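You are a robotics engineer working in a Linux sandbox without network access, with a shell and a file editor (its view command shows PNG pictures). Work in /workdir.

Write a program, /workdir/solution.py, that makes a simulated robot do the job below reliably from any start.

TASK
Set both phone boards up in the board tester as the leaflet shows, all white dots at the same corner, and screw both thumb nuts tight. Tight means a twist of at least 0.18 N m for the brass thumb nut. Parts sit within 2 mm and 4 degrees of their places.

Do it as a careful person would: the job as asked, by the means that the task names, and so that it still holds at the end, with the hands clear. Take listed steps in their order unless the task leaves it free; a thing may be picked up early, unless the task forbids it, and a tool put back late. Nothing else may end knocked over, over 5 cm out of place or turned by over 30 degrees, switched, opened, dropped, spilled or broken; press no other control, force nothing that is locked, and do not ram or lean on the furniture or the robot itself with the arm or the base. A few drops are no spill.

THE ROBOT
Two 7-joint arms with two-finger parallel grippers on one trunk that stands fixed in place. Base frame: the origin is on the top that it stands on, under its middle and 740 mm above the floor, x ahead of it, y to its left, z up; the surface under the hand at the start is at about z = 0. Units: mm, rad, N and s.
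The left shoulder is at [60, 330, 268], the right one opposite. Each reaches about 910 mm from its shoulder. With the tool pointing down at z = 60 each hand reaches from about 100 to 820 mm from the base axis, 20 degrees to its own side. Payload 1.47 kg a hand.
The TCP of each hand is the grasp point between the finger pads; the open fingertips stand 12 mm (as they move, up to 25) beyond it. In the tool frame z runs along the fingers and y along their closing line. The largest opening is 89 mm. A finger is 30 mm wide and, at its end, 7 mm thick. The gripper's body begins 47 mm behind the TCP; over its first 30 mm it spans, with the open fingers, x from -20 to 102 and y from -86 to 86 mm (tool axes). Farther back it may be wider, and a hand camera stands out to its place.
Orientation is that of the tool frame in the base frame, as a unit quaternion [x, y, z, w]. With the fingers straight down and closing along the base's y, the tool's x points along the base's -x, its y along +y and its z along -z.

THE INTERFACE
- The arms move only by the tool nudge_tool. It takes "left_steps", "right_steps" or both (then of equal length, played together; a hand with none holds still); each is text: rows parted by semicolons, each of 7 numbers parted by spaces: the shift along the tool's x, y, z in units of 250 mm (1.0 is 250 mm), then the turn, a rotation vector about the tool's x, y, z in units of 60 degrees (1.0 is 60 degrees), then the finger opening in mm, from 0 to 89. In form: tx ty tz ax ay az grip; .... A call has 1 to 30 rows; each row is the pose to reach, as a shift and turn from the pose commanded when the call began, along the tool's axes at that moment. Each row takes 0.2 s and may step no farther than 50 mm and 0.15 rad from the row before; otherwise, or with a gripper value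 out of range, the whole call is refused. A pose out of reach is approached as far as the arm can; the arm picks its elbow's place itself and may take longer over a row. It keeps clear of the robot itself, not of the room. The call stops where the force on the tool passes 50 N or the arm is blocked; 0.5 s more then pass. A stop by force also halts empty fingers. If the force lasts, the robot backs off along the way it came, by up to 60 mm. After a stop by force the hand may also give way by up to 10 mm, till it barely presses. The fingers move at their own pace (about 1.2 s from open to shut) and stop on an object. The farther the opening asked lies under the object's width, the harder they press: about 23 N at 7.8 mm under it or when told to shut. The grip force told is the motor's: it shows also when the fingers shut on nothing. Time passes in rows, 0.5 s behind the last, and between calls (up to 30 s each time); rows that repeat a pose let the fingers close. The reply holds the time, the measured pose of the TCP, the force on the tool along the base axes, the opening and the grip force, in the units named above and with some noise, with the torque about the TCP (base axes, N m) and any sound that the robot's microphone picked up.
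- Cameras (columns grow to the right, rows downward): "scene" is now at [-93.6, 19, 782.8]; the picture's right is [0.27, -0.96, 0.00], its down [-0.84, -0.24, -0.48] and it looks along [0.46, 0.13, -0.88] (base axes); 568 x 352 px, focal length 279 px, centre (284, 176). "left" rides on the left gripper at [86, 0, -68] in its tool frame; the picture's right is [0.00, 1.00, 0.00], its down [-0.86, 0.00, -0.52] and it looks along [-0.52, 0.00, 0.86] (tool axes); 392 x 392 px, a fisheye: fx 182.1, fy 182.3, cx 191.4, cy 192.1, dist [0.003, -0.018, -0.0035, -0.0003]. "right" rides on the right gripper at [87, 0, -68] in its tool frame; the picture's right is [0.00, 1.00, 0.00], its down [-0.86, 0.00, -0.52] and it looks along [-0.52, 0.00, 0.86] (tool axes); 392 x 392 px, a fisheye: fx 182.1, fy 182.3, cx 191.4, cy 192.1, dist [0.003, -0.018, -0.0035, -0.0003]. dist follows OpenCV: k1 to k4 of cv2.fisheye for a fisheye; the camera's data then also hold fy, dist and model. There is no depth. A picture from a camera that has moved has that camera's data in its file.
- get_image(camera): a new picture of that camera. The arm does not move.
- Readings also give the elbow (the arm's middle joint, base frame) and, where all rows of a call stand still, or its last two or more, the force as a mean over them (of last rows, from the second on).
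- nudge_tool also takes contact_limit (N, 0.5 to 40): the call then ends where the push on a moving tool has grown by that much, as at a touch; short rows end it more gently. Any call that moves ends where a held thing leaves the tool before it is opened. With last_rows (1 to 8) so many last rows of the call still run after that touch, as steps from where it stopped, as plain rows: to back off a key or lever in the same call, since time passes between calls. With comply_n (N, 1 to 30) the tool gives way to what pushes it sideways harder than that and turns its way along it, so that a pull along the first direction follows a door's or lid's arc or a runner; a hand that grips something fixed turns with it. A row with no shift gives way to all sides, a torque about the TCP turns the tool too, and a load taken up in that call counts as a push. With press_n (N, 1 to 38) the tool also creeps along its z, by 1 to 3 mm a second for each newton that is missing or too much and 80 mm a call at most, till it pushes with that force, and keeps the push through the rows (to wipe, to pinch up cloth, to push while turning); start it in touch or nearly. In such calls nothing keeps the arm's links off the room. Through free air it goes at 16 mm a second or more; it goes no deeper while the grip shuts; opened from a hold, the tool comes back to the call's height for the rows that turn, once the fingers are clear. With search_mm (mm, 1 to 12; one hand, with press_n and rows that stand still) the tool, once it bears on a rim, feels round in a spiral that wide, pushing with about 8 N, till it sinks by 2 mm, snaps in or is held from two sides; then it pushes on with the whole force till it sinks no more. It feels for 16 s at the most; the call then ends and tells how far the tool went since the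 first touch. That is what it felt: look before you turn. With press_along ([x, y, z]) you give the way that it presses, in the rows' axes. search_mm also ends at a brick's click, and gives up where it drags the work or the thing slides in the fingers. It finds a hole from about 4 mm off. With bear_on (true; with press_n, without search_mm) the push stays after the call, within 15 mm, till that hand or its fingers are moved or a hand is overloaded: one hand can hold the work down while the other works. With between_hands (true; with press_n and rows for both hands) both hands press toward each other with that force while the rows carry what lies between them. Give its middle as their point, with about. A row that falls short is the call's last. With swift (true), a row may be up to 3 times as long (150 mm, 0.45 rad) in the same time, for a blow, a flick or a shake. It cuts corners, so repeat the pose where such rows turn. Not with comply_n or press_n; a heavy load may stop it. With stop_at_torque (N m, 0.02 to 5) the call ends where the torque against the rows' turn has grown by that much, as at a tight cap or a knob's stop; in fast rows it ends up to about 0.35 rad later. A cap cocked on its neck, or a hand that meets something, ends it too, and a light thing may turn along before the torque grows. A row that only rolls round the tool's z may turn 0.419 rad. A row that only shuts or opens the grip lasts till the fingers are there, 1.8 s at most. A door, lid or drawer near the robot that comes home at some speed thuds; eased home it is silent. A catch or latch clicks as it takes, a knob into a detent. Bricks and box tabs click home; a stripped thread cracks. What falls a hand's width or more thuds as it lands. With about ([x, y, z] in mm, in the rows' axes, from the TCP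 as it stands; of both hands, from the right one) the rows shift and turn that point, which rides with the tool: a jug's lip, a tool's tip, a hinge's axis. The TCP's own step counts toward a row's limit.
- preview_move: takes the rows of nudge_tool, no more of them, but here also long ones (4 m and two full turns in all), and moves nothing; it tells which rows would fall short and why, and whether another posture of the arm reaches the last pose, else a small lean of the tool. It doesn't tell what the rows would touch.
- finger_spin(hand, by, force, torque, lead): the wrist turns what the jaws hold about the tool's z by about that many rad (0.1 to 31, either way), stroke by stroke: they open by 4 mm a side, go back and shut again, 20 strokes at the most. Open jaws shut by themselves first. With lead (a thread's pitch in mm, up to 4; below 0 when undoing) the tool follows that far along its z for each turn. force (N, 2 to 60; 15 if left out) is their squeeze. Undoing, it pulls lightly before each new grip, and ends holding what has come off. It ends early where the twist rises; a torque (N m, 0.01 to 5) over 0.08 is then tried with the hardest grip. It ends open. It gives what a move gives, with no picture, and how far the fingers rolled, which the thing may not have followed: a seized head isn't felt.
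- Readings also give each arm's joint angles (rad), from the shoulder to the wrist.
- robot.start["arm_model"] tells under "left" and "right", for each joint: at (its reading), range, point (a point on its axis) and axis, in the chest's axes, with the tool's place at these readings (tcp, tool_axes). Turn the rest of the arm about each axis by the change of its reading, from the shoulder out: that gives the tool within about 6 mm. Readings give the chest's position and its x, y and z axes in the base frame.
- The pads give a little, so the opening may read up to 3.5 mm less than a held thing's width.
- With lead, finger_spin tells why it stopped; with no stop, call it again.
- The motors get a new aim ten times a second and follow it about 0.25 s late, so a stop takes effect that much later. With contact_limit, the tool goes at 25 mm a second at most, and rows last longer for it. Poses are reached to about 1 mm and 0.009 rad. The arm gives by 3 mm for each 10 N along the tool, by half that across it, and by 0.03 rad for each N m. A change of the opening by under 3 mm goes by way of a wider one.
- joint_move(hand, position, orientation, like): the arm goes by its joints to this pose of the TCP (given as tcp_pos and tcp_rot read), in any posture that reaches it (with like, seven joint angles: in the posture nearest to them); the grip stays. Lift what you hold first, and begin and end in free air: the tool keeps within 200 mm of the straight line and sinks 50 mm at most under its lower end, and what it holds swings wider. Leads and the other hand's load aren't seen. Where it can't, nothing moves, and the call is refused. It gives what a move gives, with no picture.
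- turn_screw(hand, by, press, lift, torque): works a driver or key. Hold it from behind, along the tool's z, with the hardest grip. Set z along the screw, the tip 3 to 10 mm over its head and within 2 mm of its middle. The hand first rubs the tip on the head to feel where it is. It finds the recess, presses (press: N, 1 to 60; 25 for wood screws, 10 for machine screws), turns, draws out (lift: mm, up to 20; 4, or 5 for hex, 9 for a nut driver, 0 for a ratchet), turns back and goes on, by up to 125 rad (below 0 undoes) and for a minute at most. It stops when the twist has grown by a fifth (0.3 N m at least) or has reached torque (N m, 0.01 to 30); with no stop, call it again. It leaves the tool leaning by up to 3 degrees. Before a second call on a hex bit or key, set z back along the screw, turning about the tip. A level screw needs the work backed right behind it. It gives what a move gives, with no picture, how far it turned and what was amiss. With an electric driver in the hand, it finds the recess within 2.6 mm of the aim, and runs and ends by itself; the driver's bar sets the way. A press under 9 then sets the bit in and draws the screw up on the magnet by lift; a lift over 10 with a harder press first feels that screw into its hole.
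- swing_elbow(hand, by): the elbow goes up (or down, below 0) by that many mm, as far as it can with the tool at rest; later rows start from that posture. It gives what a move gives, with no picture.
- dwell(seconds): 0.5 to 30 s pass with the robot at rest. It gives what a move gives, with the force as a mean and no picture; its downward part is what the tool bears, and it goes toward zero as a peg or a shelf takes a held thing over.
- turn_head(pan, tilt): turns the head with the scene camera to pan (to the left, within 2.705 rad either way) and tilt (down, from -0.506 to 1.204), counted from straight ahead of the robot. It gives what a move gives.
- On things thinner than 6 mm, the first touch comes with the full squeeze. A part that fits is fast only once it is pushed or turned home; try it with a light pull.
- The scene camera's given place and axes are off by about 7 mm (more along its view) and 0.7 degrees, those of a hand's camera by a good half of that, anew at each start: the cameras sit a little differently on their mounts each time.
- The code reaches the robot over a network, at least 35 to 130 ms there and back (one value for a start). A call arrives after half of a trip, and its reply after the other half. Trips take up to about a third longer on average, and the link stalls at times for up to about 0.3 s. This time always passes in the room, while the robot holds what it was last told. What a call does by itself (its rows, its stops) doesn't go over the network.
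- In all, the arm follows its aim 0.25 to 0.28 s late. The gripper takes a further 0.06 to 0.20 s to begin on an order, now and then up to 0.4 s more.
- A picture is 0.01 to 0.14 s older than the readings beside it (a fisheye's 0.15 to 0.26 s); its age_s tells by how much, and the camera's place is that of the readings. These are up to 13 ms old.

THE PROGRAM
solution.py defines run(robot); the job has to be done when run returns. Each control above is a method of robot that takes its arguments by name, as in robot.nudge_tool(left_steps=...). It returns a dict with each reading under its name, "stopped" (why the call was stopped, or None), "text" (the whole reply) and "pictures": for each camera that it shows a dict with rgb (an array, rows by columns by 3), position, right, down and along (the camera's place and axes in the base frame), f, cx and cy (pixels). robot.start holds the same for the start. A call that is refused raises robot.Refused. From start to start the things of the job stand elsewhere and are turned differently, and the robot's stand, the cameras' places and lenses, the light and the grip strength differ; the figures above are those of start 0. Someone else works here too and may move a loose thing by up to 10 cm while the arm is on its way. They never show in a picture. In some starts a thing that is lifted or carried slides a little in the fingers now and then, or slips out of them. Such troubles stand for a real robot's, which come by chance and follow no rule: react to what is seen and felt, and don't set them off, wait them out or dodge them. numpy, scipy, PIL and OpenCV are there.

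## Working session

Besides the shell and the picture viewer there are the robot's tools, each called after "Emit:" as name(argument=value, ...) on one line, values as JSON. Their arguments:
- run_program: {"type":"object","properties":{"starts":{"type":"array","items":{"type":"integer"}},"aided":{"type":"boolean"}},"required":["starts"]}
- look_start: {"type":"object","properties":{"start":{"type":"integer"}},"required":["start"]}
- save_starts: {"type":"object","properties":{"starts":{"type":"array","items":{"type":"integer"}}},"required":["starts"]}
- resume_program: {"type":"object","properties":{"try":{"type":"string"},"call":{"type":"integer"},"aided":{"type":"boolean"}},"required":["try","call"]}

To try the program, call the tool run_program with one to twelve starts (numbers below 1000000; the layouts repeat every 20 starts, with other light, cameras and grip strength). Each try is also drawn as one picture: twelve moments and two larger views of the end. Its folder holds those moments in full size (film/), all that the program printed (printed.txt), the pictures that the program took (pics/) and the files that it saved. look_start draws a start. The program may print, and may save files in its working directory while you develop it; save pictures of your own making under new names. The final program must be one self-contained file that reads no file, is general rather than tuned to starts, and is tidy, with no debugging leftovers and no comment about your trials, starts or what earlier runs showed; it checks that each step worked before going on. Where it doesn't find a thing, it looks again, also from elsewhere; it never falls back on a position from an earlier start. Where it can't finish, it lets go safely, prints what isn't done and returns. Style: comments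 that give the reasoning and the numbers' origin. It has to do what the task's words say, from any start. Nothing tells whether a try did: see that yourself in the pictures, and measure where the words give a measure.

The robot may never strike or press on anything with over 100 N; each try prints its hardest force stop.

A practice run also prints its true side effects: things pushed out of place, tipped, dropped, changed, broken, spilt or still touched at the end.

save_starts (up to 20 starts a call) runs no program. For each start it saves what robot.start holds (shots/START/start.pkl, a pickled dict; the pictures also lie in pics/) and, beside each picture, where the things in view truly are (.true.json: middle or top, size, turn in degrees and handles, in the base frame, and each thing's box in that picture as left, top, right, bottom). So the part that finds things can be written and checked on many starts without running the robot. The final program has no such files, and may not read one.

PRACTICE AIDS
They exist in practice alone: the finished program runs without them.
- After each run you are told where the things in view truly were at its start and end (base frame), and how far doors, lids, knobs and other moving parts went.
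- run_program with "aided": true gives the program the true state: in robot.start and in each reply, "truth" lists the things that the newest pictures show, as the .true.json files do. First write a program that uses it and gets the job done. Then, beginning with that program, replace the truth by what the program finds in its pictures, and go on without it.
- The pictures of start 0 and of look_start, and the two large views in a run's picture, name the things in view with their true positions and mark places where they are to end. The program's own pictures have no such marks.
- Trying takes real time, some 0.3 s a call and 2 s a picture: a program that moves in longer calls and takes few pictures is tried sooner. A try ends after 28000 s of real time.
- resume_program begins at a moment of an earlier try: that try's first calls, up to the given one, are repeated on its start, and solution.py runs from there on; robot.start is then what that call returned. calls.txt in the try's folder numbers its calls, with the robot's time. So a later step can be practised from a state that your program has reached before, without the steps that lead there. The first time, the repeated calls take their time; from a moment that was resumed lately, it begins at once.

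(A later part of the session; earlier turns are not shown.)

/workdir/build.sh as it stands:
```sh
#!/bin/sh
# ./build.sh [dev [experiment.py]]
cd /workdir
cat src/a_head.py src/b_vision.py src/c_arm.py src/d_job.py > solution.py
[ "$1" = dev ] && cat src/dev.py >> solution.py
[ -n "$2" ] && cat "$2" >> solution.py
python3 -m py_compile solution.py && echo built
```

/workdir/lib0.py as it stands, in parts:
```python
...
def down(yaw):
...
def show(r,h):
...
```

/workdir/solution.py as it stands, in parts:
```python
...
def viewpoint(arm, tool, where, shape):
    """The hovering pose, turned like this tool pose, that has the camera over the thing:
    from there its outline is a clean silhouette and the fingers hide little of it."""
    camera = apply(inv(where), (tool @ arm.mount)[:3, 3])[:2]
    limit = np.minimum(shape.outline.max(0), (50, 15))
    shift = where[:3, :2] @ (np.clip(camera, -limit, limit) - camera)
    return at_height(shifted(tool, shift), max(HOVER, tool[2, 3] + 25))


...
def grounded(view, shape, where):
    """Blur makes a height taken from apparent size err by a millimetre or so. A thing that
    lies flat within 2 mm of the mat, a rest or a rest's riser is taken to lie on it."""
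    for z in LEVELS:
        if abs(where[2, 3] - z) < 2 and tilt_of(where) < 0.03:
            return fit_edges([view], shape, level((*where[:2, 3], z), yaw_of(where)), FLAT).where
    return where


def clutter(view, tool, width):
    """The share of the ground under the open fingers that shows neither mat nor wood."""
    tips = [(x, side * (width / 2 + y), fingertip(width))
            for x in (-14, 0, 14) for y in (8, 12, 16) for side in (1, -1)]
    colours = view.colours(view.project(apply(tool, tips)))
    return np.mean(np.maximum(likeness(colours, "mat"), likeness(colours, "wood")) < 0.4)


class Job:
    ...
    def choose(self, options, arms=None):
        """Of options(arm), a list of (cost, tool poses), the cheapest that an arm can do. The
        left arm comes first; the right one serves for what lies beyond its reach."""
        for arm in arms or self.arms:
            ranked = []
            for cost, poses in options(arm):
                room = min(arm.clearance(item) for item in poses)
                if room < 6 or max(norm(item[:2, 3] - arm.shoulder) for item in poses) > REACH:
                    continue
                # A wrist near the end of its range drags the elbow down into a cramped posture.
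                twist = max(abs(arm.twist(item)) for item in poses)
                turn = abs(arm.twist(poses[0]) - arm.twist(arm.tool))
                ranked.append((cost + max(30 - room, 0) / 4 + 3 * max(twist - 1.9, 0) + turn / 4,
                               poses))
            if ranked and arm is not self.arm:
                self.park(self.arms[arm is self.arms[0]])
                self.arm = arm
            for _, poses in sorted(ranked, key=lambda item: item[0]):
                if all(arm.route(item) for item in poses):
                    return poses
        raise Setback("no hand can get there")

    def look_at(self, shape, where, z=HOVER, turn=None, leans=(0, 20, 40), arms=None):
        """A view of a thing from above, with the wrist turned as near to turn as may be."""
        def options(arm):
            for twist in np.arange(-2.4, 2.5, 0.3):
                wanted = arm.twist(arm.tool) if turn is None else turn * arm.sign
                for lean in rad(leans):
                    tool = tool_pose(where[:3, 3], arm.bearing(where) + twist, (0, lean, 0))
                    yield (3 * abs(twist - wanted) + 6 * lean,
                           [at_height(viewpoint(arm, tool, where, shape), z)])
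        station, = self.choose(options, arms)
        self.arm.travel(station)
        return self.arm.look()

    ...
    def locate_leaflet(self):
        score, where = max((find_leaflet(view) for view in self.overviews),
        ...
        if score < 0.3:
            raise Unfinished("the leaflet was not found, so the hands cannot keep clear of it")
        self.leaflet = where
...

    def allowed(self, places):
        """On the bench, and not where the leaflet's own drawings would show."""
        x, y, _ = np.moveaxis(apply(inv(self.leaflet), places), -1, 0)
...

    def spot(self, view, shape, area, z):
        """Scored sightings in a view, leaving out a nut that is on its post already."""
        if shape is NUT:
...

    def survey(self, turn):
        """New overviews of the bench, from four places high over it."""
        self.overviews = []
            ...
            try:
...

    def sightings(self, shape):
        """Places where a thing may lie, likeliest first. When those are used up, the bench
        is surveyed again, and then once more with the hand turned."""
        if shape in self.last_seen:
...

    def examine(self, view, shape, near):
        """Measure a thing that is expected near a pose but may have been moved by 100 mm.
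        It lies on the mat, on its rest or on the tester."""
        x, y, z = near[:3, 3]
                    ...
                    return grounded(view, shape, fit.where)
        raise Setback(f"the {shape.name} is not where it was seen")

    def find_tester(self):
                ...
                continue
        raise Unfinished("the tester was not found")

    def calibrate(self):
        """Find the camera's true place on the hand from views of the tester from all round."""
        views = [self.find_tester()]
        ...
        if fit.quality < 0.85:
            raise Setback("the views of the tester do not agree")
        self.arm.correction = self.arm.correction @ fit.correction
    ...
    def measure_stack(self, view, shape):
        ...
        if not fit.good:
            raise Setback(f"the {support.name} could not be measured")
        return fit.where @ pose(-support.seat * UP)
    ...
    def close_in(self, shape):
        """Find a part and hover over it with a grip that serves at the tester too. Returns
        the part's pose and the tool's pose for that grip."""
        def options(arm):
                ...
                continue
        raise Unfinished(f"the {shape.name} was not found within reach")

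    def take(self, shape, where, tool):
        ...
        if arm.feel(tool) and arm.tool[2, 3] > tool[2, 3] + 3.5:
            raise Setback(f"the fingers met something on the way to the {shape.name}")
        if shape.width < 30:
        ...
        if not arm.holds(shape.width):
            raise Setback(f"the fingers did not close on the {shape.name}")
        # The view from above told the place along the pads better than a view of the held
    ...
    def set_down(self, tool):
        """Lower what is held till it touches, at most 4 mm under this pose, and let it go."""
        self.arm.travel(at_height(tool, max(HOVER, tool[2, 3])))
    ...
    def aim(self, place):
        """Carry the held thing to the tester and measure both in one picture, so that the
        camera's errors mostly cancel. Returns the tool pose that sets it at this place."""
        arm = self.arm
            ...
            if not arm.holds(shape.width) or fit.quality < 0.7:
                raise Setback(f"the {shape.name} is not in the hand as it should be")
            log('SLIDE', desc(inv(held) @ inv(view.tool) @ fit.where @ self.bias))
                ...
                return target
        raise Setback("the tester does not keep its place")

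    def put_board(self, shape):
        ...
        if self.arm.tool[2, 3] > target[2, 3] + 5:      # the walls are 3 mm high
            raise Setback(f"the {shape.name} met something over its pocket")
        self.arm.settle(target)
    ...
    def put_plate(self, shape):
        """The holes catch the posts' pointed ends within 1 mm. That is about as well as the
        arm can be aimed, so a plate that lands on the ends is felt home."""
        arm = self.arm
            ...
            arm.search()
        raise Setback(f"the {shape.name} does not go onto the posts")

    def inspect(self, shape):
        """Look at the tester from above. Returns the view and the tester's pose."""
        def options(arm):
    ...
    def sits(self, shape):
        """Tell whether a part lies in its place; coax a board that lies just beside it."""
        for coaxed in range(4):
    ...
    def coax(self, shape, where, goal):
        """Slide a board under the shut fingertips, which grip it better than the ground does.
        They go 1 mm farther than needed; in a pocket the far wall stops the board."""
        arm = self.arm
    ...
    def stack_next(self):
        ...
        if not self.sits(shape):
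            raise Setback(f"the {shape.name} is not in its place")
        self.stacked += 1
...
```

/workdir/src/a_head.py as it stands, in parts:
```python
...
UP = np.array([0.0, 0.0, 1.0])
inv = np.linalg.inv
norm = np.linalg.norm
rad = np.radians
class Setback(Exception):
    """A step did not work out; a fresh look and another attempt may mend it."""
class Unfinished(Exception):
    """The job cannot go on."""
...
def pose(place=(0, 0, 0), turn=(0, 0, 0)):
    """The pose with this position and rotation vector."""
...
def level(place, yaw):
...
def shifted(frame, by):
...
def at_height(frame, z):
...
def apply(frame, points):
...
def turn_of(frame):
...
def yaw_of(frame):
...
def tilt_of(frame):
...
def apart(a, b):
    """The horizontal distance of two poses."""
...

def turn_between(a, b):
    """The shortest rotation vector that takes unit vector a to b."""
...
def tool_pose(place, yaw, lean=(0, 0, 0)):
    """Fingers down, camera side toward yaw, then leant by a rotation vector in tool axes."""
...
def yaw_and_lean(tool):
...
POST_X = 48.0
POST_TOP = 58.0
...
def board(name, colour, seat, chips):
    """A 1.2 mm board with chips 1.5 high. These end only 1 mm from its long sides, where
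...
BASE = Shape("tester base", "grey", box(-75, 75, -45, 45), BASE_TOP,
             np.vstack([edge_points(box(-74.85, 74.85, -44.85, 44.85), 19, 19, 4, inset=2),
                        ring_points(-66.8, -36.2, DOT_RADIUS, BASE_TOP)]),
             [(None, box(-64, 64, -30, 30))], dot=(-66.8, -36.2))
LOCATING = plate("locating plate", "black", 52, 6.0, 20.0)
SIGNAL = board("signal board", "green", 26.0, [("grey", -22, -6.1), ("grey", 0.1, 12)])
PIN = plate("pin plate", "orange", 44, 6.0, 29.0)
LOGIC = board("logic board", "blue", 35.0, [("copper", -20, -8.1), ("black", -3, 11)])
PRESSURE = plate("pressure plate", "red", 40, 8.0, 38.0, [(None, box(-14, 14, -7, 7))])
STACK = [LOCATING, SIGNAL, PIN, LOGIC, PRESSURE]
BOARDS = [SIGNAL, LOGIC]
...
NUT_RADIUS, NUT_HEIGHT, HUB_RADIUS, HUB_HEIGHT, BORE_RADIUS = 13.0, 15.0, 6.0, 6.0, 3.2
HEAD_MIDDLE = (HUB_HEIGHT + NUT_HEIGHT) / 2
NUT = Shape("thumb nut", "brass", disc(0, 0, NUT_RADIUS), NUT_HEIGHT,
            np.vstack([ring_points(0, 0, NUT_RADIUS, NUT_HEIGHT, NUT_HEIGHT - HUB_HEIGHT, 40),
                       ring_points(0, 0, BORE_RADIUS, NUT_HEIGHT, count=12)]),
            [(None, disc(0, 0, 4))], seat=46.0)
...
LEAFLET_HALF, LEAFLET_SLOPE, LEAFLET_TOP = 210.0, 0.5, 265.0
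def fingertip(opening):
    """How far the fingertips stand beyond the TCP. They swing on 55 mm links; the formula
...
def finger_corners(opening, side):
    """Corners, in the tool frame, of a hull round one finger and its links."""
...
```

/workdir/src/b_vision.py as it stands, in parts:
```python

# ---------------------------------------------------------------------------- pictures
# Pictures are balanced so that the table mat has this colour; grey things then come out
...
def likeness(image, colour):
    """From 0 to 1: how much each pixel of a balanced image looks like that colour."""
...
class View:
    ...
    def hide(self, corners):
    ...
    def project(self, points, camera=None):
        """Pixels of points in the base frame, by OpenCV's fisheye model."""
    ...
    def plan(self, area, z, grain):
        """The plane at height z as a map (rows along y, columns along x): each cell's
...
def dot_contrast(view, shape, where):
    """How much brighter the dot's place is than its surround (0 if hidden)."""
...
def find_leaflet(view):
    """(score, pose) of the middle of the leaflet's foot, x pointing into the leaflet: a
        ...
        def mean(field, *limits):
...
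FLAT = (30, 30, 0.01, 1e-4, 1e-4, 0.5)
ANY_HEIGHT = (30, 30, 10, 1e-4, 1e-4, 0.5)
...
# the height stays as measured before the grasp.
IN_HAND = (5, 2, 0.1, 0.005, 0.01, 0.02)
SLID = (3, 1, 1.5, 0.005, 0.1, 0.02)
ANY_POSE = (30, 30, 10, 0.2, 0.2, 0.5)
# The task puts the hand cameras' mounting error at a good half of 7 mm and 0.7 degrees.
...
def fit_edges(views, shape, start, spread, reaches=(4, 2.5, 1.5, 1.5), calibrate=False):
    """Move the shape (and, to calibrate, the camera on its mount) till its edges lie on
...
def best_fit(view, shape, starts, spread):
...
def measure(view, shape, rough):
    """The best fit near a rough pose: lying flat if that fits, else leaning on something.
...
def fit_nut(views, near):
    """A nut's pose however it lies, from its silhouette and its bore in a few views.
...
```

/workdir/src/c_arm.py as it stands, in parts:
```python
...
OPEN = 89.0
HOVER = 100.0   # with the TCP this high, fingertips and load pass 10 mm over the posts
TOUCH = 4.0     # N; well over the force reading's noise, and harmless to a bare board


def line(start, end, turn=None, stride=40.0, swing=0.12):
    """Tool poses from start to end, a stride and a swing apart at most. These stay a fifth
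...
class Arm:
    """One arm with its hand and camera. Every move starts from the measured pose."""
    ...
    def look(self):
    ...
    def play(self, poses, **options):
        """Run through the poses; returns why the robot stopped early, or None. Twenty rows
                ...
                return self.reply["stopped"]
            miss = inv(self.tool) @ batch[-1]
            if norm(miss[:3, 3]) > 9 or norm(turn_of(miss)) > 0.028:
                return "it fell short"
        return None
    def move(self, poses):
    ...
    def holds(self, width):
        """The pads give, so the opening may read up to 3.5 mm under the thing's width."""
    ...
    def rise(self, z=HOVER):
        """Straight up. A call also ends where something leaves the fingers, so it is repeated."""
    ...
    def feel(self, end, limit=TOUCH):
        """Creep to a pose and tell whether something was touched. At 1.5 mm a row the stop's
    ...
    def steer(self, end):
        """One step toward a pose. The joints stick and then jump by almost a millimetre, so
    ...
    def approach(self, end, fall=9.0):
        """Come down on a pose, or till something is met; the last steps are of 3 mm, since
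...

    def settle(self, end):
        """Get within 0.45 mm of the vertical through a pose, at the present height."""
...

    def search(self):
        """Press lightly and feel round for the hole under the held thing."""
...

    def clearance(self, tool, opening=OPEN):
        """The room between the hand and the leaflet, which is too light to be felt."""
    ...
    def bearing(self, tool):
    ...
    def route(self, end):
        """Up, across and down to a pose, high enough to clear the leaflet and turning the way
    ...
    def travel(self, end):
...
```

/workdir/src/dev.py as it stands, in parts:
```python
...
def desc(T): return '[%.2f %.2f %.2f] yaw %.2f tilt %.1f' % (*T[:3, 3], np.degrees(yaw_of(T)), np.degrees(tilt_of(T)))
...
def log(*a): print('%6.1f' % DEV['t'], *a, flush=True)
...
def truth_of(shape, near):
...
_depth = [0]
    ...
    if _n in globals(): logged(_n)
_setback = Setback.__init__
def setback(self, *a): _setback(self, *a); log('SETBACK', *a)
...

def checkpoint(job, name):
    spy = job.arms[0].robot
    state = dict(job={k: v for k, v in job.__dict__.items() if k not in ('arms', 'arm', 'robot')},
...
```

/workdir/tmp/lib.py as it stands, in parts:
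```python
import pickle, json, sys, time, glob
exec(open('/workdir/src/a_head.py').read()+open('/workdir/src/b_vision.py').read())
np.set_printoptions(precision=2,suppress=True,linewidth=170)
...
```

```bash
cd /workdir && cp src/d_job.py tmp/d_job_old.py && cat > src/d_job.py <<'EOF'

# ---------------------------------------------------------------------------- grips

LEVELS = (0.0, 9.0, 17.0)       # the mat, a wooden rest, and a riser on that
UPRIGHT = rad(25)               # a nut that is let go leaning less than this falls upright
# A leaning hand clears the table up to these leans; a positive lean raises the camera.
TAKING_LEANS = rad((-20, -10, 0, 15, 30))
SETTING_LEANS = (rad(-20), rad(62))


def grip_pose(tips, yaw, lean, width):
    """The tool's pose with its fingertips at this point."""
    return tool_pose(tips, yaw, (0, lean, 0)) @ pose((0, 0, -fingertip(width)))


def grips(shape):
    """(cost, tool pose in the part's frame) for each way to hold a part of the stack.

    A board is held in the middle, where its pocket's walls leave a gap, with the fingertips
    2.5 mm under it: the pads' ends would ride over its edge. They end 1 mm over a plate's
    underside, so that the plate seats first. Off-centre and leaning grips are for a plate so
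    near an arm's own foot that the wrist has no room over it."""
    if shape in BOARDS:
        return [(0, grip_pose((0, 0, -2.5), yaw, 0, shape.width)) for yaw in (0, np.pi)]
    return [(abs(x) / 8 + 11 * lean,
             grip_pose((x * np.cos(yaw), 0, 1 + 15 * np.sin(lean)), yaw, lean, shape.width))
            for yaw in (0, np.pi) for x in (0, -22, -44) for lean in rad((0, 15, 30, 45))]


def nut_grips(where):
    """(cost, tool pose) for each way to take a nut, the fingertips 4 mm past its head's middle.

    A nut that has tipped over is held across the way it leans, so that leaning the hand
    rights it. Its cost is the tilt that will be left once it is set down."""
    def across(yaw, lean):
        tips = apply(where, HEAD_MIDDLE * UP) + 4 * tool_pose((0, 0, 0), yaw, (0, lean, 0))[:3, 2]
        tips[2] = max(tips[2], 15 * abs(np.sin(lean)))      # a finger's corner is on the mat
        return grip_pose(tips, yaw, lean, NUT.width)

    tilt, heading = tilt_of(where), np.arctan2(where[1, 2], where[0, 2])
    if tilt < UPRIGHT:
        return [(0, across(yaw, 0)) for yaw in rad(np.arange(0, 360, 20))]
    options = []
    for sign, yaw in ((1, heading), (-1, heading + np.pi)):
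        for lean in TAKING_LEANS:
            needed = sign * tilt + lean
            left = abs(needed - np.clip(needed, *SETTING_LEANS))
            options.append((8 * left + 2 * abs(lean) + abs(needed), across(yaw, lean)))
    return options


def viewpoint(arm, tool, where, shape):
    """The hovering pose, turned like this tool pose, that has the camera over the thing:
    from there its outline is a clean silhouette and the fingers hide little of it."""
    camera = apply(inv(where), (tool @ arm.mount)[:3, 3])[:2]
    limit = np.minimum(shape.outline.max(0), (50, 15))
    shift = where[:3, :2] @ (np.clip(camera, -limit, limit) - camera)
    return at_height(shifted(tool, shift), max(HOVER, tool[2, 3] + 25))


def hull(shape, where, margin=0.0):
    outline = shape.outline * (1 + margin / norm(shape.outline, axis=1, keepdims=True))
    return apply(where, [(x, y, z) for x, y in outline for z in (0, shape.top)])


def grounded(views, shape, where):
    """Blur makes a height taken from apparent size err by a millimetre or so. A thing that
    lies flat within 2 mm of a level is taken to lie on it. Returns that pose, or None."""
    for z in LEVELS:
        if abs(where[2, 3] - z) < 2 and tilt_of(where) < 0.03:
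            return fit_edges(views, shape, level((*where[:2, 3], z), yaw_of(where)), FLAT).where
    return None


def clutter(view, tool, width):
    """The share of the ground under the open fingers that shows neither mat nor wood."""
    tips = [(x, side * (width / 2 + y), fingertip(width))
            for x in (-14, 0, 14) for y in (8, 12, 16) for side in (1, -1)]
    colours = view.colours(view.project(apply(tool, tips)))
    return np.mean(np.maximum(likeness(colours, "mat"), likeness(colours, "wood")) < 0.4)


# ---------------------------------------------------------------------------- the job

BENCH = (70, 660, -380, 590)    # x and y limits of what the hands can work on
REACH = 700.0                   # from the shoulder, with the fingers down
SUPPORT = {LOCATING: BASE, SIGNAL: LOCATING, PIN: BASE, LOGIC: PIN, PRESSURE: BASE, NUT: BASE}
SETBACKS = 14                   # so many failed attempts in all, and the job is given up
BOUTS = 7                       # a nut needs 40 to 45 rad, and a bout of turning gives 15 to 18
SPIN_TWIST = 1.3                # strokes of 2.6 rad from here keep the wrist in mid-range


class Job:
    def __init__(self, robot):
        self.robot = robot
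        self.arms = [Arm(robot, "left"), Arm(robot, "right")]
        self.arm = None         # the one at work; the other is parked
        self.overviews = [arm.view(robot.start["pictures"][arm.side]) for arm in self.arms]
        self.leaflet = None
        self.tester = None
        self.last_seen = {}     # for each shape, where to look first
        self.homes = {}         # for each shape, where it can be put back
        self.in_hand = None     # the shape held and its pose in the tool frame
        self.failed = []        # tool poses at which a grasp came to nothing
        self.stacked = 0        # how many parts of the stack have been seen in place
        self.started = set()    # the posts (by their x) that have a nut on them
        # The second nut presses the stack together further, so the first is tried again.
        self.to_tighten = [-POST_X, POST_X, -POST_X]

    # ------------------------------------------------------------------------ the arms

    def park(self, arm):
        rest = tool_pose((300, 480 * arm.sign, 280), -np.pi / 2 * arm.sign)
        if apart(arm.tool, rest) > 30:
            arm.travel(rest)

    def choose(self, options, arms=None):
        """Of options(arm), a list of (cost, tool poses), the cheapest that an arm can do. The
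        left arm comes first; the right one serves for what lies beyond its reach."""
        for arm in arms or self.arms:
            ranked = []
            for cost, poses in options(arm):
                room = min(arm.clearance(item) for item in poses)
                if room < 6 or max(norm(item[:2, 3] - arm.shoulder) for item in poses) > REACH:
                    continue
                # A wrist near the end of its range drags the elbow down into a cramped posture.
                twist = max(abs(arm.twist(item)) for item in poses)
                turn = abs(arm.twist(poses[0]) - arm.twist(arm.tool))
                failures = sum(close(poses[0], item, 8, 0.2) for item in self.failed)
                ranked.append((cost + max(30 - room, 0) / 4 + 3 * max(twist - 1.9, 0) + turn / 4
                               + 5 * failures, poses))
            if ranked and arm is not self.arm:
                self.park(self.arms[arm is self.arms[0]])
                self.arm = arm
            for _, poses in sorted(ranked, key=lambda item: item[0]):
                if all(arm.route(item) for item in poses):
                    return poses
        raise Setback("no hand can get there")

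    def look_at(self, shape, where, z=HOVER, turn=None, leans=(0, 20, 40), arms=None):
        """A view of a thing from above, with the wrist turned as near to turn as may be."""
        def options(arm):
            for twist in np.arange(-2.4, 2.5, 0.3):
                wanted = arm.twist(arm.tool) if turn is None else turn * arm.sign
                for lean in rad(leans):
                    tool = tool_pose(where[:3, 3], arm.bearing(where) + twist, (0, lean, 0))
                    yield (3 * abs(twist - wanted) + 6 * lean,
                           [at_height(viewpoint(arm, tool, where, shape), z)])
        station, = self.choose(options, arms)
        self.arm.travel(station)
        return self.arm.look()

    # ------------------------------------------------------------------------ finding

    def locate_leaflet(self):
        score, where = max((find_leaflet(view) for view in self.overviews),
                           key=lambda item: item[0])
        if score < 0.3:
            raise Unfinished("the leaflet was not found, so the hands cannot keep clear of it")
        self.leaflet = where
        for arm in self.arms:
            arm.leaflet = where

    def allowed(self, places):
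        """On the bench, and not where the leaflet's own drawings would show."""
        x, y, _ = np.moveaxis(apply(inv(self.leaflet), places), -1, 0)
        return (~((x > -5) & (np.abs(y) < LEAFLET_HALF + 15 + x))
                & (places[..., 0] > BENCH[0]) & (places[..., 0] < BENCH[1])
                & (places[..., 1] > BENCH[2]) & (places[..., 1] < BENCH[3]))

    def spot(self, view, shape, area, z):
        """Scored sightings in a view, leaving out a nut that is on its post already."""
        if shape is NUT:
            for post in self.started:
                view.hide(hull(NUT, self.tester @ pose((post, 0, NUT.seat)), 6))
        return [item for item in spot(view, shape, area, z, self.allowed) if item[0] > 0.25]

    def survey(self, turn):
        """New overviews of the bench, from four places high over it."""
        self.overviews = []
        for place in ((250, -130), (440, -80), (430, 280), (230, 130)):
            try:
                self.overviews.append(self.look_at(NUT, level((*place, 0), 0), 260, turn,
                                                   leans=(20, 40), arms=[self.arm or self.arms[0]]))
            except Setback:
                continue

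    def sightings(self, shape):
        """Places where a thing may lie, likeliest first. When those are used up, the bench
        is surveyed again, and then once more with the hand turned."""
        if shape in self.last_seen:
            yield self.last_seen[shape]
        for turn in (None, -0.8, 0.8):
            if turn:
                self.survey(turn)
            found = [item for view in self.overviews for item in self.spot(view, shape, BENCH, 20)]
            tried = []
            for _, where in sorted(found, key=lambda item: -item[0]):
                if len(tried) < 2 and all(apart(where, other) > 50 for other in tried):
                    tried.append(where)
                    yield where

    def examine(self, view, shape, near):
        """Measure a thing that is expected near a pose but may have been moved by 100 mm.
        It lies on the mat, on its rest or on the tester."""
        x, y, z = near[:3, 3]
        for height in (0,) if shape is BASE else sorted((0, 17, 35), key=lambda h: abs(h - z)):
            found = self.spot(view, shape, (x - 140, x + 140, y - 140, y + 140), height + shape.top)
            for _, rough in sorted(found, key=lambda item: apart(item[1], near)):
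                if shape is NUT:
                    return rough
                fit = measure(view, shape, rough)
                if fit.good:
                    where = grounded([view], shape, fit.where)
                    return fit.where if where is None else where
        raise Setback(f"the {shape.name} is not where it was seen")

    def find_tester(self):
        for where in self.sightings(BASE):
            try:
                view = self.look_at(BASE, where, 200, 1.8, (10, 25), self.arm and [self.arm])
                self.tester = self.last_seen[BASE] = at_height(self.examine(view, BASE, where), 0)
                return view
            except Setback:
                continue
        raise Unfinished("the tester was not found")

    def calibrate(self):
        """Find the camera's true place on the hand from views of the tester from all round."""
        views = [self.find_tester()]
        views += [self.look_at(BASE, self.tester, HOVER, turn, (10, 25), [self.arm])
                  for turn in (1.8, 0, -1.8)]
        fit = fit_edges(views, BASE, self.tester, FLAT, (8, 5, 3, 2, 1.5, 1.5), calibrate=True)
        if fit.quality < 0.85:
            raise Setback("the views of the tester do not agree")
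        self.arm.correction = self.arm.correction @ fit.correction
        self.arm.calibrated = True
        self.tester = self.last_seen[BASE] = fit.where

    def measure_stack(self, view, shape):
        """The tester's pose, taken from what this shape is to rest on or be guided by. Also
        tells whether the tester stood where the view was aimed."""
        expected = self.tester
        fit = fit_edges([view], BASE, expected, ANY_HEIGHT)
        if not fit.good or fit.quality < 0.75:
            try:
                fit = fit_edges([view], BASE, self.examine(view, BASE, expected), ANY_HEIGHT)
            except Setback:
                self.find_tester()
                return self.tester, False
        self.tester = self.last_seen[BASE] = at_height(fit.where, 0)
        if not close(self.tester, expected, 15, 0.15):
            return self.tester, False
        support = SUPPORT[shape]
        if support is not BASE:
            fit = fit_edges([view], support, fit.where @ pose(support.seat * UP), FLAT)
        if not fit.good:
            raise Setback(f"the {support.name} could not be measured")
        return fit.where @ pose(-support.seat * UP), True

    def inspect(self, shape):
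        """Look at the tester from above. Returns the view and the tester's pose."""
        def options(arm):
            for _, grip in grips(SIGNAL):
                tool = self.tester @ pose(shape.seat * UP) @ grip
                yield 0, [viewpoint(arm, tool, self.tester, BASE)]

        for _ in range(3):
            self.arm.travel(*self.choose(options, [self.arm]))
            view = self.arm.look()
            stack, steady = self.measure_stack(view, shape)
            if steady:
                return view, stack
        raise Setback("the tester does not keep its place")

    # ------------------------------------------------------------------------ handling

    def take(self, shape, where, tool):
        arm = self.arm
        arm.grip(shape.width + 14)
        arm.approach(shifted(tool, 12 * UP))
        self.failed.append(tool)
        if not arm.feel(tool):
            arm.settle(tool, 0.8)
        elif arm.tool[2, 3] > tool[2, 3] + 4:   # fingers that land just short still get a hold
            raise Setback(f"the fingers met something on the way to the {shape.name}")
        arm.grip(shape.width - 8)
        if not arm.holds(shape.width):
            raise Setback(f"the fingers did not close on the {shape.name}")
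        self.failed.pop()
        self.in_hand = shape, inv(arm.tool) @ where
        arm.rise()
        if not arm.holds(shape.width):
            raise Setback(f"the {shape.name} slipped out of the fingers")

    def set_down(self, tool):
        """Lower what is held till it touches, at most 4 mm under this pose, and let it go."""
        self.arm.travel(at_height(tool, max(HOVER, tool[2, 3])))
        self.arm.approach(shifted(tool, 12 * UP), 3)
        self.arm.feel(shifted(tool, -4 * UP))
        self.let_go()

    def let_go(self):
        shape, held = self.in_hand
        self.last_seen[shape] = self.arm.tool @ held
        self.arm.grip(shape.width + 10)
        self.in_hand = None
        self.arm.rise(max(HOVER, self.arm.tool[2, 3] + 20))
        self.arm.grip(OPEN)

    def aim(self, place):
        """Carry the held thing to the tester and measure both in one picture, so that the
        camera's errors mostly cancel. Returns the tool pose that sets it at this place."""
        arm = self.arm
        shape, held = self.in_hand
        for _ in range(3):
            arm.travel(viewpoint(arm, self.tester @ place @ inv(held), self.tester, SUPPORT[shape]))
            view = arm.look()
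            fit = measure_held(view, shape, view.tool @ held)
            if not arm.holds(shape.width) or fit.quality < 0.7:
                raise Setback(f"the {shape.name} is not in the hand as it should be")
            held = inv(view.tool) @ fit.where
            self.in_hand = shape, held
            view.hide(hull(shape, fit.where))
            stack, steady = self.measure_stack(view, shape)
            if steady:
                target = stack @ place @ inv(held)
                arm.move(line(arm.tool, at_height(target, arm.tool[2, 3])))
                return target
        raise Setback("the tester does not keep its place")

    def recover(self):
        """Empty the hand and bring it up, whatever went wrong. What is still held goes back
        to where it came from; what has dropped is looked for under the hand."""
        arm = self.arm
        if self.in_hand:
            shape, held = self.in_hand
            if arm.holds(shape.width):
                arm.rise()
                return self.set_down(self.homes[shape] @ inv(held))
            self.last_seen[shape] = level((*arm.tool[:2, 3], 0), yaw_of(arm.tool @ held))
            self.in_hand = None
        if arm:
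            arm.grip(arm.gap + 12)
            arm.rise()
            arm.grip(OPEN)

    # ------------------------------------------------------------------------ the stack

    def close_in(self, shape):
        """Find a part and hover over it with a grip that serves at the tester too. Returns
        the part's pose and the tool's pose for that grip."""
        def options(arm):
            for cost, grip in grips(shape):
                take, put = where @ grip, self.tester @ pose(shape.seat * UP) @ grip
                yield cost, [take, viewpoint(arm, take, where, shape),
                             put, viewpoint(arm, put, self.tester, SUPPORT[shape])]

        for where in self.sightings(shape):
            try:
                measured = False
                for _ in range(5):
                    take, station, _, _ = self.choose(options)
                    if not self.arm.calibrated:
                        self.calibrate()
                        measured = False
                    elif measured and close(self.arm.tool, station, 25, 0.25):
                        return where, take
                    else:
                        self.arm.travel(station)
                        where = self.last_seen[shape] = self.examine(self.arm.look(), shape, where)
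                        measured = True
            except Setback:
                continue
        raise Unfinished(f"the {shape.name} was not found within reach")

    def put_board(self, shape):
        """The fingertips land on the plate, or on the pocket's 3 mm walls, with the board
        just over the pocket; let go there, it slips in between the walls."""
        arm = self.arm
        target = self.aim(pose(shape.seat * UP))
        arm.approach(shifted(target, 9 * UP))
        arm.feel(shifted(target, 1.5 * UP))
        if arm.tool[2, 3] > target[2, 3] + 7.5:
            raise Setback(f"the {shape.name} met something over its pocket")
        arm.settle(at_height(target, arm.tool[2, 3]), 0.5)
        self.let_go()

    def put_plate(self, shape):
        """The holes catch the posts' pointed ends within 1 mm. That is about as well as the
        arm can be aimed, so a plate that lands on the ends is felt home."""
        arm = self.arm
        target = self.aim(pose(shape.seat * UP))
        arm.approach(shifted(target, (POST_TOP + 2 - shape.seat) * UP))
        for _ in range(3):
            arm.feel(at_height(arm.tool, target[2, 3] - 3))
            if arm.tool[2, 3] < target[2, 3] + 7:
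                return self.let_go()
            arm.search()
        raise Setback(f"the {shape.name} does not go onto the posts")

    def sits(self, shape):
        """Tell whether a part lies in its place; coax a board that lies just beside it."""
        for coaxed in range(4):
            view, stack = self.inspect(shape)
            seat = stack @ pose(shape.seat * UP)
            fit = fit_edges([view], shape, seat, FLAT)
            if shape not in BOARDS:
                return (fit.quality > 0.75 and close(fit.where, seat, 1.6, rad(2))
                        and dot_contrast(view, shape, fit.where) > 0.08)
            # The pocket leaves a board about 0.6 mm of play; farther off it rides on a wall.
            if fit.quality > 0.8 and close(fit.where, seat, 0.9 if coaxed else 0.7, rad(1.5)):
                return True
            where = self.last_seen[shape] = self.examine(view, shape, seat)
            if apart(where, seat) > 25 or abs(yaw_of(inv(seat) @ where)) > rad(20) or coaxed == 3:
                return False
            self.coax(where, seat)

    def coax(self, where, goal):
        """Slide a board under the shut fingertips, which grip it better than the ground does.
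        They go 1 mm farther than needed; in a pocket the far wall stops the board."""
        arm = self.arm
        turn = np.pi * (where[:3, 0] @ arm.tool[:3, 0] < 0)
        start, end = (grip_pose(apply(item, 2.7 * UP), yaw_of(item) + turn, 0, 0)
                      for item in (where, goal))
        way = (goal[:3, 3] - where[:3, 3]) * (1, 1, 0) / (apart(goal, where) + 1e-6)
        arm.grip(4)
        arm.travel(at_height(start, HOVER))
        arm.approach(shifted(start, 12 * UP))
        arm.feel(shifted(start, -3 * UP))
        end = at_height(shifted(end, way), arm.tool[2, 3])
        arm.play([arm.tool] * 3 + line(arm.tool, end, stride=0.5) + [end], press_n=3)
        arm.rise()
        arm.grip(OPEN)

    def stack_next(self):
        shape = STACK[self.stacked]
        where, tool = self.close_in(shape)
        self.homes.setdefault(shape, where)
        on_tester = apart(where, self.tester) < 30
        if on_tester:
            if self.sits(shape):
                self.stacked += 1
                return
            where, tool = self.close_in(shape)
        self.take(shape, where, tool)
        if on_tester and shape not in BOARDS and self.stacked:
            # A plate that stands off its seat most likely has a board lying askew under it.
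            self.stacked -= 1
            raise Setback(f"the {shape.name} has to come off again")
        if shape in BOARDS:
            self.put_board(shape)
        else:
            self.put_plate(shape)
        if not self.sits(shape):
            raise Setback(f"the {shape.name} is not in its place")
        self.stacked += 1

    # ------------------------------------------------------------------------ the nuts

    def measure_nut(self, near):
        """A loose nut's pose, from one view from above and one from the side."""
        for _ in range(4):
            above = self.look_at(NUT, near, leans=(0, 20))
            if not self.arm.calibrated:
                self.calibrate()
                continue
            near, before = self.examine(above, NUT, near), near
            if apart(near, before) < 40:
                break
        else:
            raise Setback("the thumb nut does not keep its place")
        yaw = yaw_and_lean(above.tool)[0]
        self.arm.travel(*self.choose(lambda arm: [
            (abs(turn), [tool_pose((*near[:2, 3], HOVER - 10), yaw + turn)])
            for turn in np.arange(-3, 3.1, 0.5)], [self.arm]))
        views = [above, self.arm.look()]
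        where, misfit = fit_nut(views, apply(near, HEAD_MIDDLE * UP))
        if misfit > 0.08:
            raise Setback("the two views of the thumb nut do not agree")
        if tilt_of(where) < UPRIGHT:
            where = level(apply(where, HEAD_MIDDLE * UP) - HEAD_MIDDLE * UP, 0)
            fit = fit_edges(views, NUT, where, ANY_HEIGHT)
            flat = grounded(views, NUT, fit.where)
            where = where if not fit.good else fit.where if flat is None else flat
        return where, views

    def free_spot(self, views, near):
        """A patch of bare mat where a leaning hand has room, not far from here."""
        x, y = near[:2, 3]
        bare = False
        for view in views:
            places, image, seen = view.plan((x - 250, x + 250, y - 250, y + 250), 0, 4.0)
            bare = bare | (seen & (likeness(image, "mat") > 0.3))
        bare = cv2.medianBlur((bare & self.allowed(places)).astype(np.uint8), 3)
        room = cv2.distanceTransform(bare, cv2.DIST_L2, 3) * 4.0

        def beyond(point, distance):
            return np.maximum(distance - norm(places[..., :2] - point, axis=2), 0)

        # The hand reaches about 130 mm sideways at the height of the posts and the leaflet.
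        score = (np.minimum(room, 50) - norm(places - near[:3, 3], axis=2) / 25
                 - beyond(self.tester[:2, 3], 200) / 3 - beyond((0, 0), 280) / 3
                 - np.maximum(apply(inv(self.leaflet), places)[..., 0] + 130, 0) / 3)
        score[(room < 25) | (beyond(self.arm.shoulder, REACH - 60) == 0)] = -np.inf
        cell = np.unravel_index(np.argmax(score), score.shape)
        if np.isinf(score[cell]):
            raise Setback("no free spot to stand the thumb nut on")
        return places[cell]

    def right_nut(self, place):
        """Set the held nut down here, as nearly upright as the hand can lean."""
        held = self.in_hand[1]
        needed = np.arctan2(held[0, 2], -held[2, 2])

        def options(arm):
            for lean in np.clip(needed, *SETTING_LEANS) * np.array([1, 0.75, 0.5, 0]):
                for yaw in rad(np.arange(0, 360, 20)):
                    tool = tool_pose((0, 0, 0), yaw, (0, lean, 0))
                    lowest = min(apply(tool, finger_corners(NUT.width, 1))[:, 2].min(),
                                 hull(NUT, tool @ held)[:, 2].min())
                    middle = apply(tool @ held, HEAD_MIDDLE * UP)
                    yield 15 * abs(needed - lean), [shifted(tool, place - (*middle[:2], lowest))]
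        self.set_down(*self.choose(options, [self.arm]))

    def fetch_nut(self):
        """Take a loose nut. Returns False if it had tipped over and has been stood up."""
        for near in self.sightings(NUT):
            try:
                where, views = self.measure_nut(near)
                tool, = self.choose(lambda arm: [
                    (cost + 10 * clutter(views[0], tool, NUT.width), [tool])
                    for cost, tool in nut_grips(where)], [self.arm])
                break
            except Setback:
                continue
        else:
            raise Unfinished("no loose thumb nut was found within reach")
        upright = tilt_of(where) < UPRIGHT
        if upright:
            where = level(where[:3, 3], yaw_of(tool))
        place = None if upright else self.free_spot(views, where)
        self.homes[NUT] = self.last_seen[NUT] = where
        self.arm.travel(at_height(tool, HOVER - 10))
        self.take(NUT, where, tool)
        for view in self.overviews:
            view.hide(hull(NUT, where, 12))
        if not upright:
            self.right_nut(place)
        return upright

    def over_post(self, post):
        """A nut's place on a post, turned so that a hand that holds it can begin a stroke."""
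        def options(arm):
            for twist in np.arange(-2.4, 2.5, 0.3):
                yaw = arm.bearing(seat) + twist
                tool = grip_pose(apply(seat, (HUB_HEIGHT + 2) * UP), yaw, 0, NUT.width)
                yield (3 * abs(twist - SPIN_TWIST),
                       [tool, viewpoint(arm, tool, self.tester, BASE)])

        seat = self.tester @ pose((post, 0, NUT.seat))
        tool, _ = self.choose(options, [self.arm])
        return level((post, 0, NUT.seat), yaw_of(inv(self.tester) @ tool))

    def put_nut(self, post):
        """A nut that has found the post's end sinks 6 mm, to where the thread begins."""
        arm = self.arm
        target = self.aim(self.over_post(post))
        arm.approach(shifted(target, (POST_TOP + 2 - NUT.seat) * UP))
        for _ in range(2):
            arm.feel(at_height(arm.tool, target[2, 3]))
            arm.search()
            if not arm.holds(NUT.width):
                break
            if (arm.tool @ self.in_hand[1])[2, 3] < POST_TOP - 3.5:
                self.in_hand = None
                self.started.add(post)
                del self.last_seen[NUT]
                return
        raise Setback("the thumb nut does not go onto its post")

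    def nut_height(self, view, stack, post):
        """How far a nut stands over its seat on this post; None if there is no nut."""
        starts = [stack @ pose((post, 0, NUT.seat + z)) for z in (0, 3, 6)]
        fit = best_fit(view, NUT, starts, ON_POST)
        return (inv(stack) @ fit.where)[2, 3] - NUT.seat if fit.quality > 0.55 else None

    def reach_for_nut(self, post):
        """Bring the open fingers round a nut that is on its post."""
        arm = self.arm
        place = self.over_post(post) @ grip_pose((0, 0, HUB_HEIGHT + 2), 0, 0, NUT.width)
        arm.rise()
        arm.grip(OPEN)
        for _ in range(3):
            arm.travel(viewpoint(arm, self.tester @ place, self.tester, BASE))
            view = arm.look()
            stack, steady = self.measure_stack(view, NUT)
            if steady:
                break
        if self.nut_height(view, stack, post) is None:
            self.started.discard(post)
            raise Setback("the thumb nut is not on its post")
        tool = stack @ place
        arm.grip(NUT.width + 12)
        arm.move(line(arm.tool, at_height(tool, arm.tool[2, 3])))
        arm.approach(tool)
        if arm.tool[2, 3] > tool[2, 3] + 3:
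            raise Setback("the fingers met something on the way to the thumb nut")
        arm.settle(tool, 0.8)

    def tighten_next(self):
        post = self.to_tighten[0]
        if post in self.started:
            self.reach_for_nut(post)
        else:
            if not any(self.fetch_nut() for _ in range(5)):
                raise Setback("the thumb nut does not stay upright")
            self.put_nut(post)
        for _ in range(BOUTS):
            if self.arm.spin():
                self.to_tighten.pop(0)
                self.arm.rise()
                self.arm.grip(OPEN)
                return
            self.reach_for_nut(post)
        raise Setback("the thumb nut does not come tight")

    # ------------------------------------------------------------------------ the whole

    def step(self):
        """Do the next thing that is to be done."""
        if self.leaflet is None:
            self.locate_leaflet()
        elif not (self.arm and self.arm.calibrated):
            self.calibrate()
        elif self.stacked < len(STACK):
            self.stack_next()
        else:
            self.tighten_next()

    def run(self):
        setbacks, trouble = 0, False
        while self.to_tighten:
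            try:
                if trouble:
                    self.recover()
                trouble = False
                self.step()
            except (Setback, self.robot.Refused) as reason:
                print(f"Trying again: {reason}")
                setbacks, trouble = setbacks + 1, True
                if setbacks == SETBACKS:
                    raise Unfinished("too many attempts failed") from reason


def run(robot):
    Job(robot).run()
EOF
python3 - <<'EOF'
p='/workdir/src/a_head.py'; s=open(p).read()
s=s.replace('''def turn_between(a, b):''','''def close(a, b, distance, angle):
    step = inv(a) @ b
    return norm(step[:3, 3]) < distance and norm(turn_of(step)) < angle


def turn_between(a, b):''')
open(p,'w').write(s)
p='/workdir/src/b_vision.py'; s=open(p).read()
s=s.replace("IN_HAND = (5, 2, 0.1, 0.005, 0.01, 0.02)","IN_HAND = (5, 2, 0.1, 0.003, 0.002, 0.02)")
s=s.replace("SLID = (3, 1, 1.5, 0.005, 0.1, 0.02)\n","SLID = (3, 1, 1.5, 0.03, 0.1, 0.02)\nON_POST = (0.4, 0.4, 10, 1e-4, 1e-4, 1e-4)\n")
open(p,'w').write(s)
p='/workdir/src/c_arm.py'; s=open(p).read()
old=s[s.index("    def settle(self, end):"):s.index("    def search(self):")]
new='''    def settle(self, end, within):
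        """Get within so many mm of a pose, as far as a few more steps can."""
        for _ in range(6):
            if close(self.tool, end, within, 0.012) or self.steer(end):
                break

'''
s=s.replace(old,new)
s=s.replace('''    def clearance(self''','''    def spin(self):
        """Turn the nut between the fingers for a minute at most; tell whether it is tight."""
        self.reply = self.robot.finger_spin(hand=self.side, by=31, lead=THREAD_PITCH, torque=TIGHT)
        self.opening = self.gap
        return "rose to the torque" in self.reply["text"]

    def clearance(self''')
s=s.replace('''harmless to a bare board
''','''harmless to a bare board
THREAD_PITCH = 1.0      # of the M6 posts
TIGHT = 0.3             # N m; the 0.18 asked for, and a margin for the wrist's reading
''')
s=s.replace('''            miss = inv(self.tool) @ batch[-1]
            if norm(miss[:3, 3]) > 9 or norm(turn_of(miss)) > 0.028:
''','''            if not close(self.tool, batch[-1], 9, 0.028):
''')
open(p,'w').write(s)
p='/workdir/src/dev.py'; s=open(p).read()
s=s.replace('''_setback = Setback.__init__''','''_settle = Arm.settle
def settle(self, end, *a):
    c = self.robot.calls; _settle(self, end, *a)
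    log('  settle in %d calls' % (self.robot.calls - c), 'miss', self.tool[:3, 3] - end[:3, 3])
Arm.settle = settle
_measure_held = measure_held
def measure_held(view, shape, expected):
    f = _measure_held(view, shape, expected); log('SLIDE', shape.name, desc(inv(expected) @ f.where), 'q %.2f' % f.quality); return f
_inspect = Job.inspect
def inspect(self, shape):
    view, stack = _inspect(self, shape); seat = stack @ pose(shape.seat * UP)
    if shape is not NUT:
        _depth[0] += 1; f = fit_edges([view], shape, seat, FLAT); _depth[0] -= 1
        log('OFF', shape.name, desc(inv(seat) @ f.where), 'q %.2f' % f.quality, 'dot %.2f' % dot_contrast(view, shape, f.where) if shape.dot else '', truth_of(shape, seat))
    return view, stack
Job.inspect = inspect
def traced(name):
    f = getattr(Job, name)
    def g(self, *a, **k):
        log('>>', name, *[x.name if isinstance(x, Shape) else x if np.ndim(x) == 0 and not isinstance(x, (View, list)) else '' for x in a if not isinstance(x, list)])
        r = f(self, *a, **k)
        if name in ('nut_height', 'free_spot', 'sits', 'fetch_nut'): log('<<', name, r)
        return r
    setattr(Job, name, g)
for _n in ('survey', 'calibrate', 'take', 'set_down', 'recover', 'coax', 'sits', 'right_nut', 'free_spot', 'fetch_nut', 'put_nut', 'nut_height', 'reach_for_nut', 'park'): traced(_n)
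_setback = Setback.__init__''')
s=s[:s.index("\ndef checkpoint(job")]
open(p,'w').write(s)
EOF
cat > tmp/e5.py <<'EOF'
def experiment(robot):
    # nuts only: right the tipped ones, then drop each a few times and fetch it again
    job=Job(robot); job.locate_leaflet(); job.calibrate(); log('leaflet',desc(job.leaflet))
    n=0
    for k in range(9):
        try:
            if job.fetch_nut():
                n+=1; a=job.arm
                if n==1:    # put the first one out of the way, on the tester's base
                    job.aim(job.over_post(48)); job.set_down(job.tester@job.over_post(48)@pose((0,0,6))@inv(job.in_hand[1])); job.started.add(48); del job.last_seen[NUT]
                else:
                    a.travel(tool_pose((300,-40,100),yaw_of(a.tool))); a.opening=40; a.play(line(a.tool,shifted(a.tool,(30,0,0)),stride=10)); raise Setback('dropped on purpose')
        except Setback:
            job.recover()
EOF
./build.sh dev tmp/e5.py
```

```text
built
```

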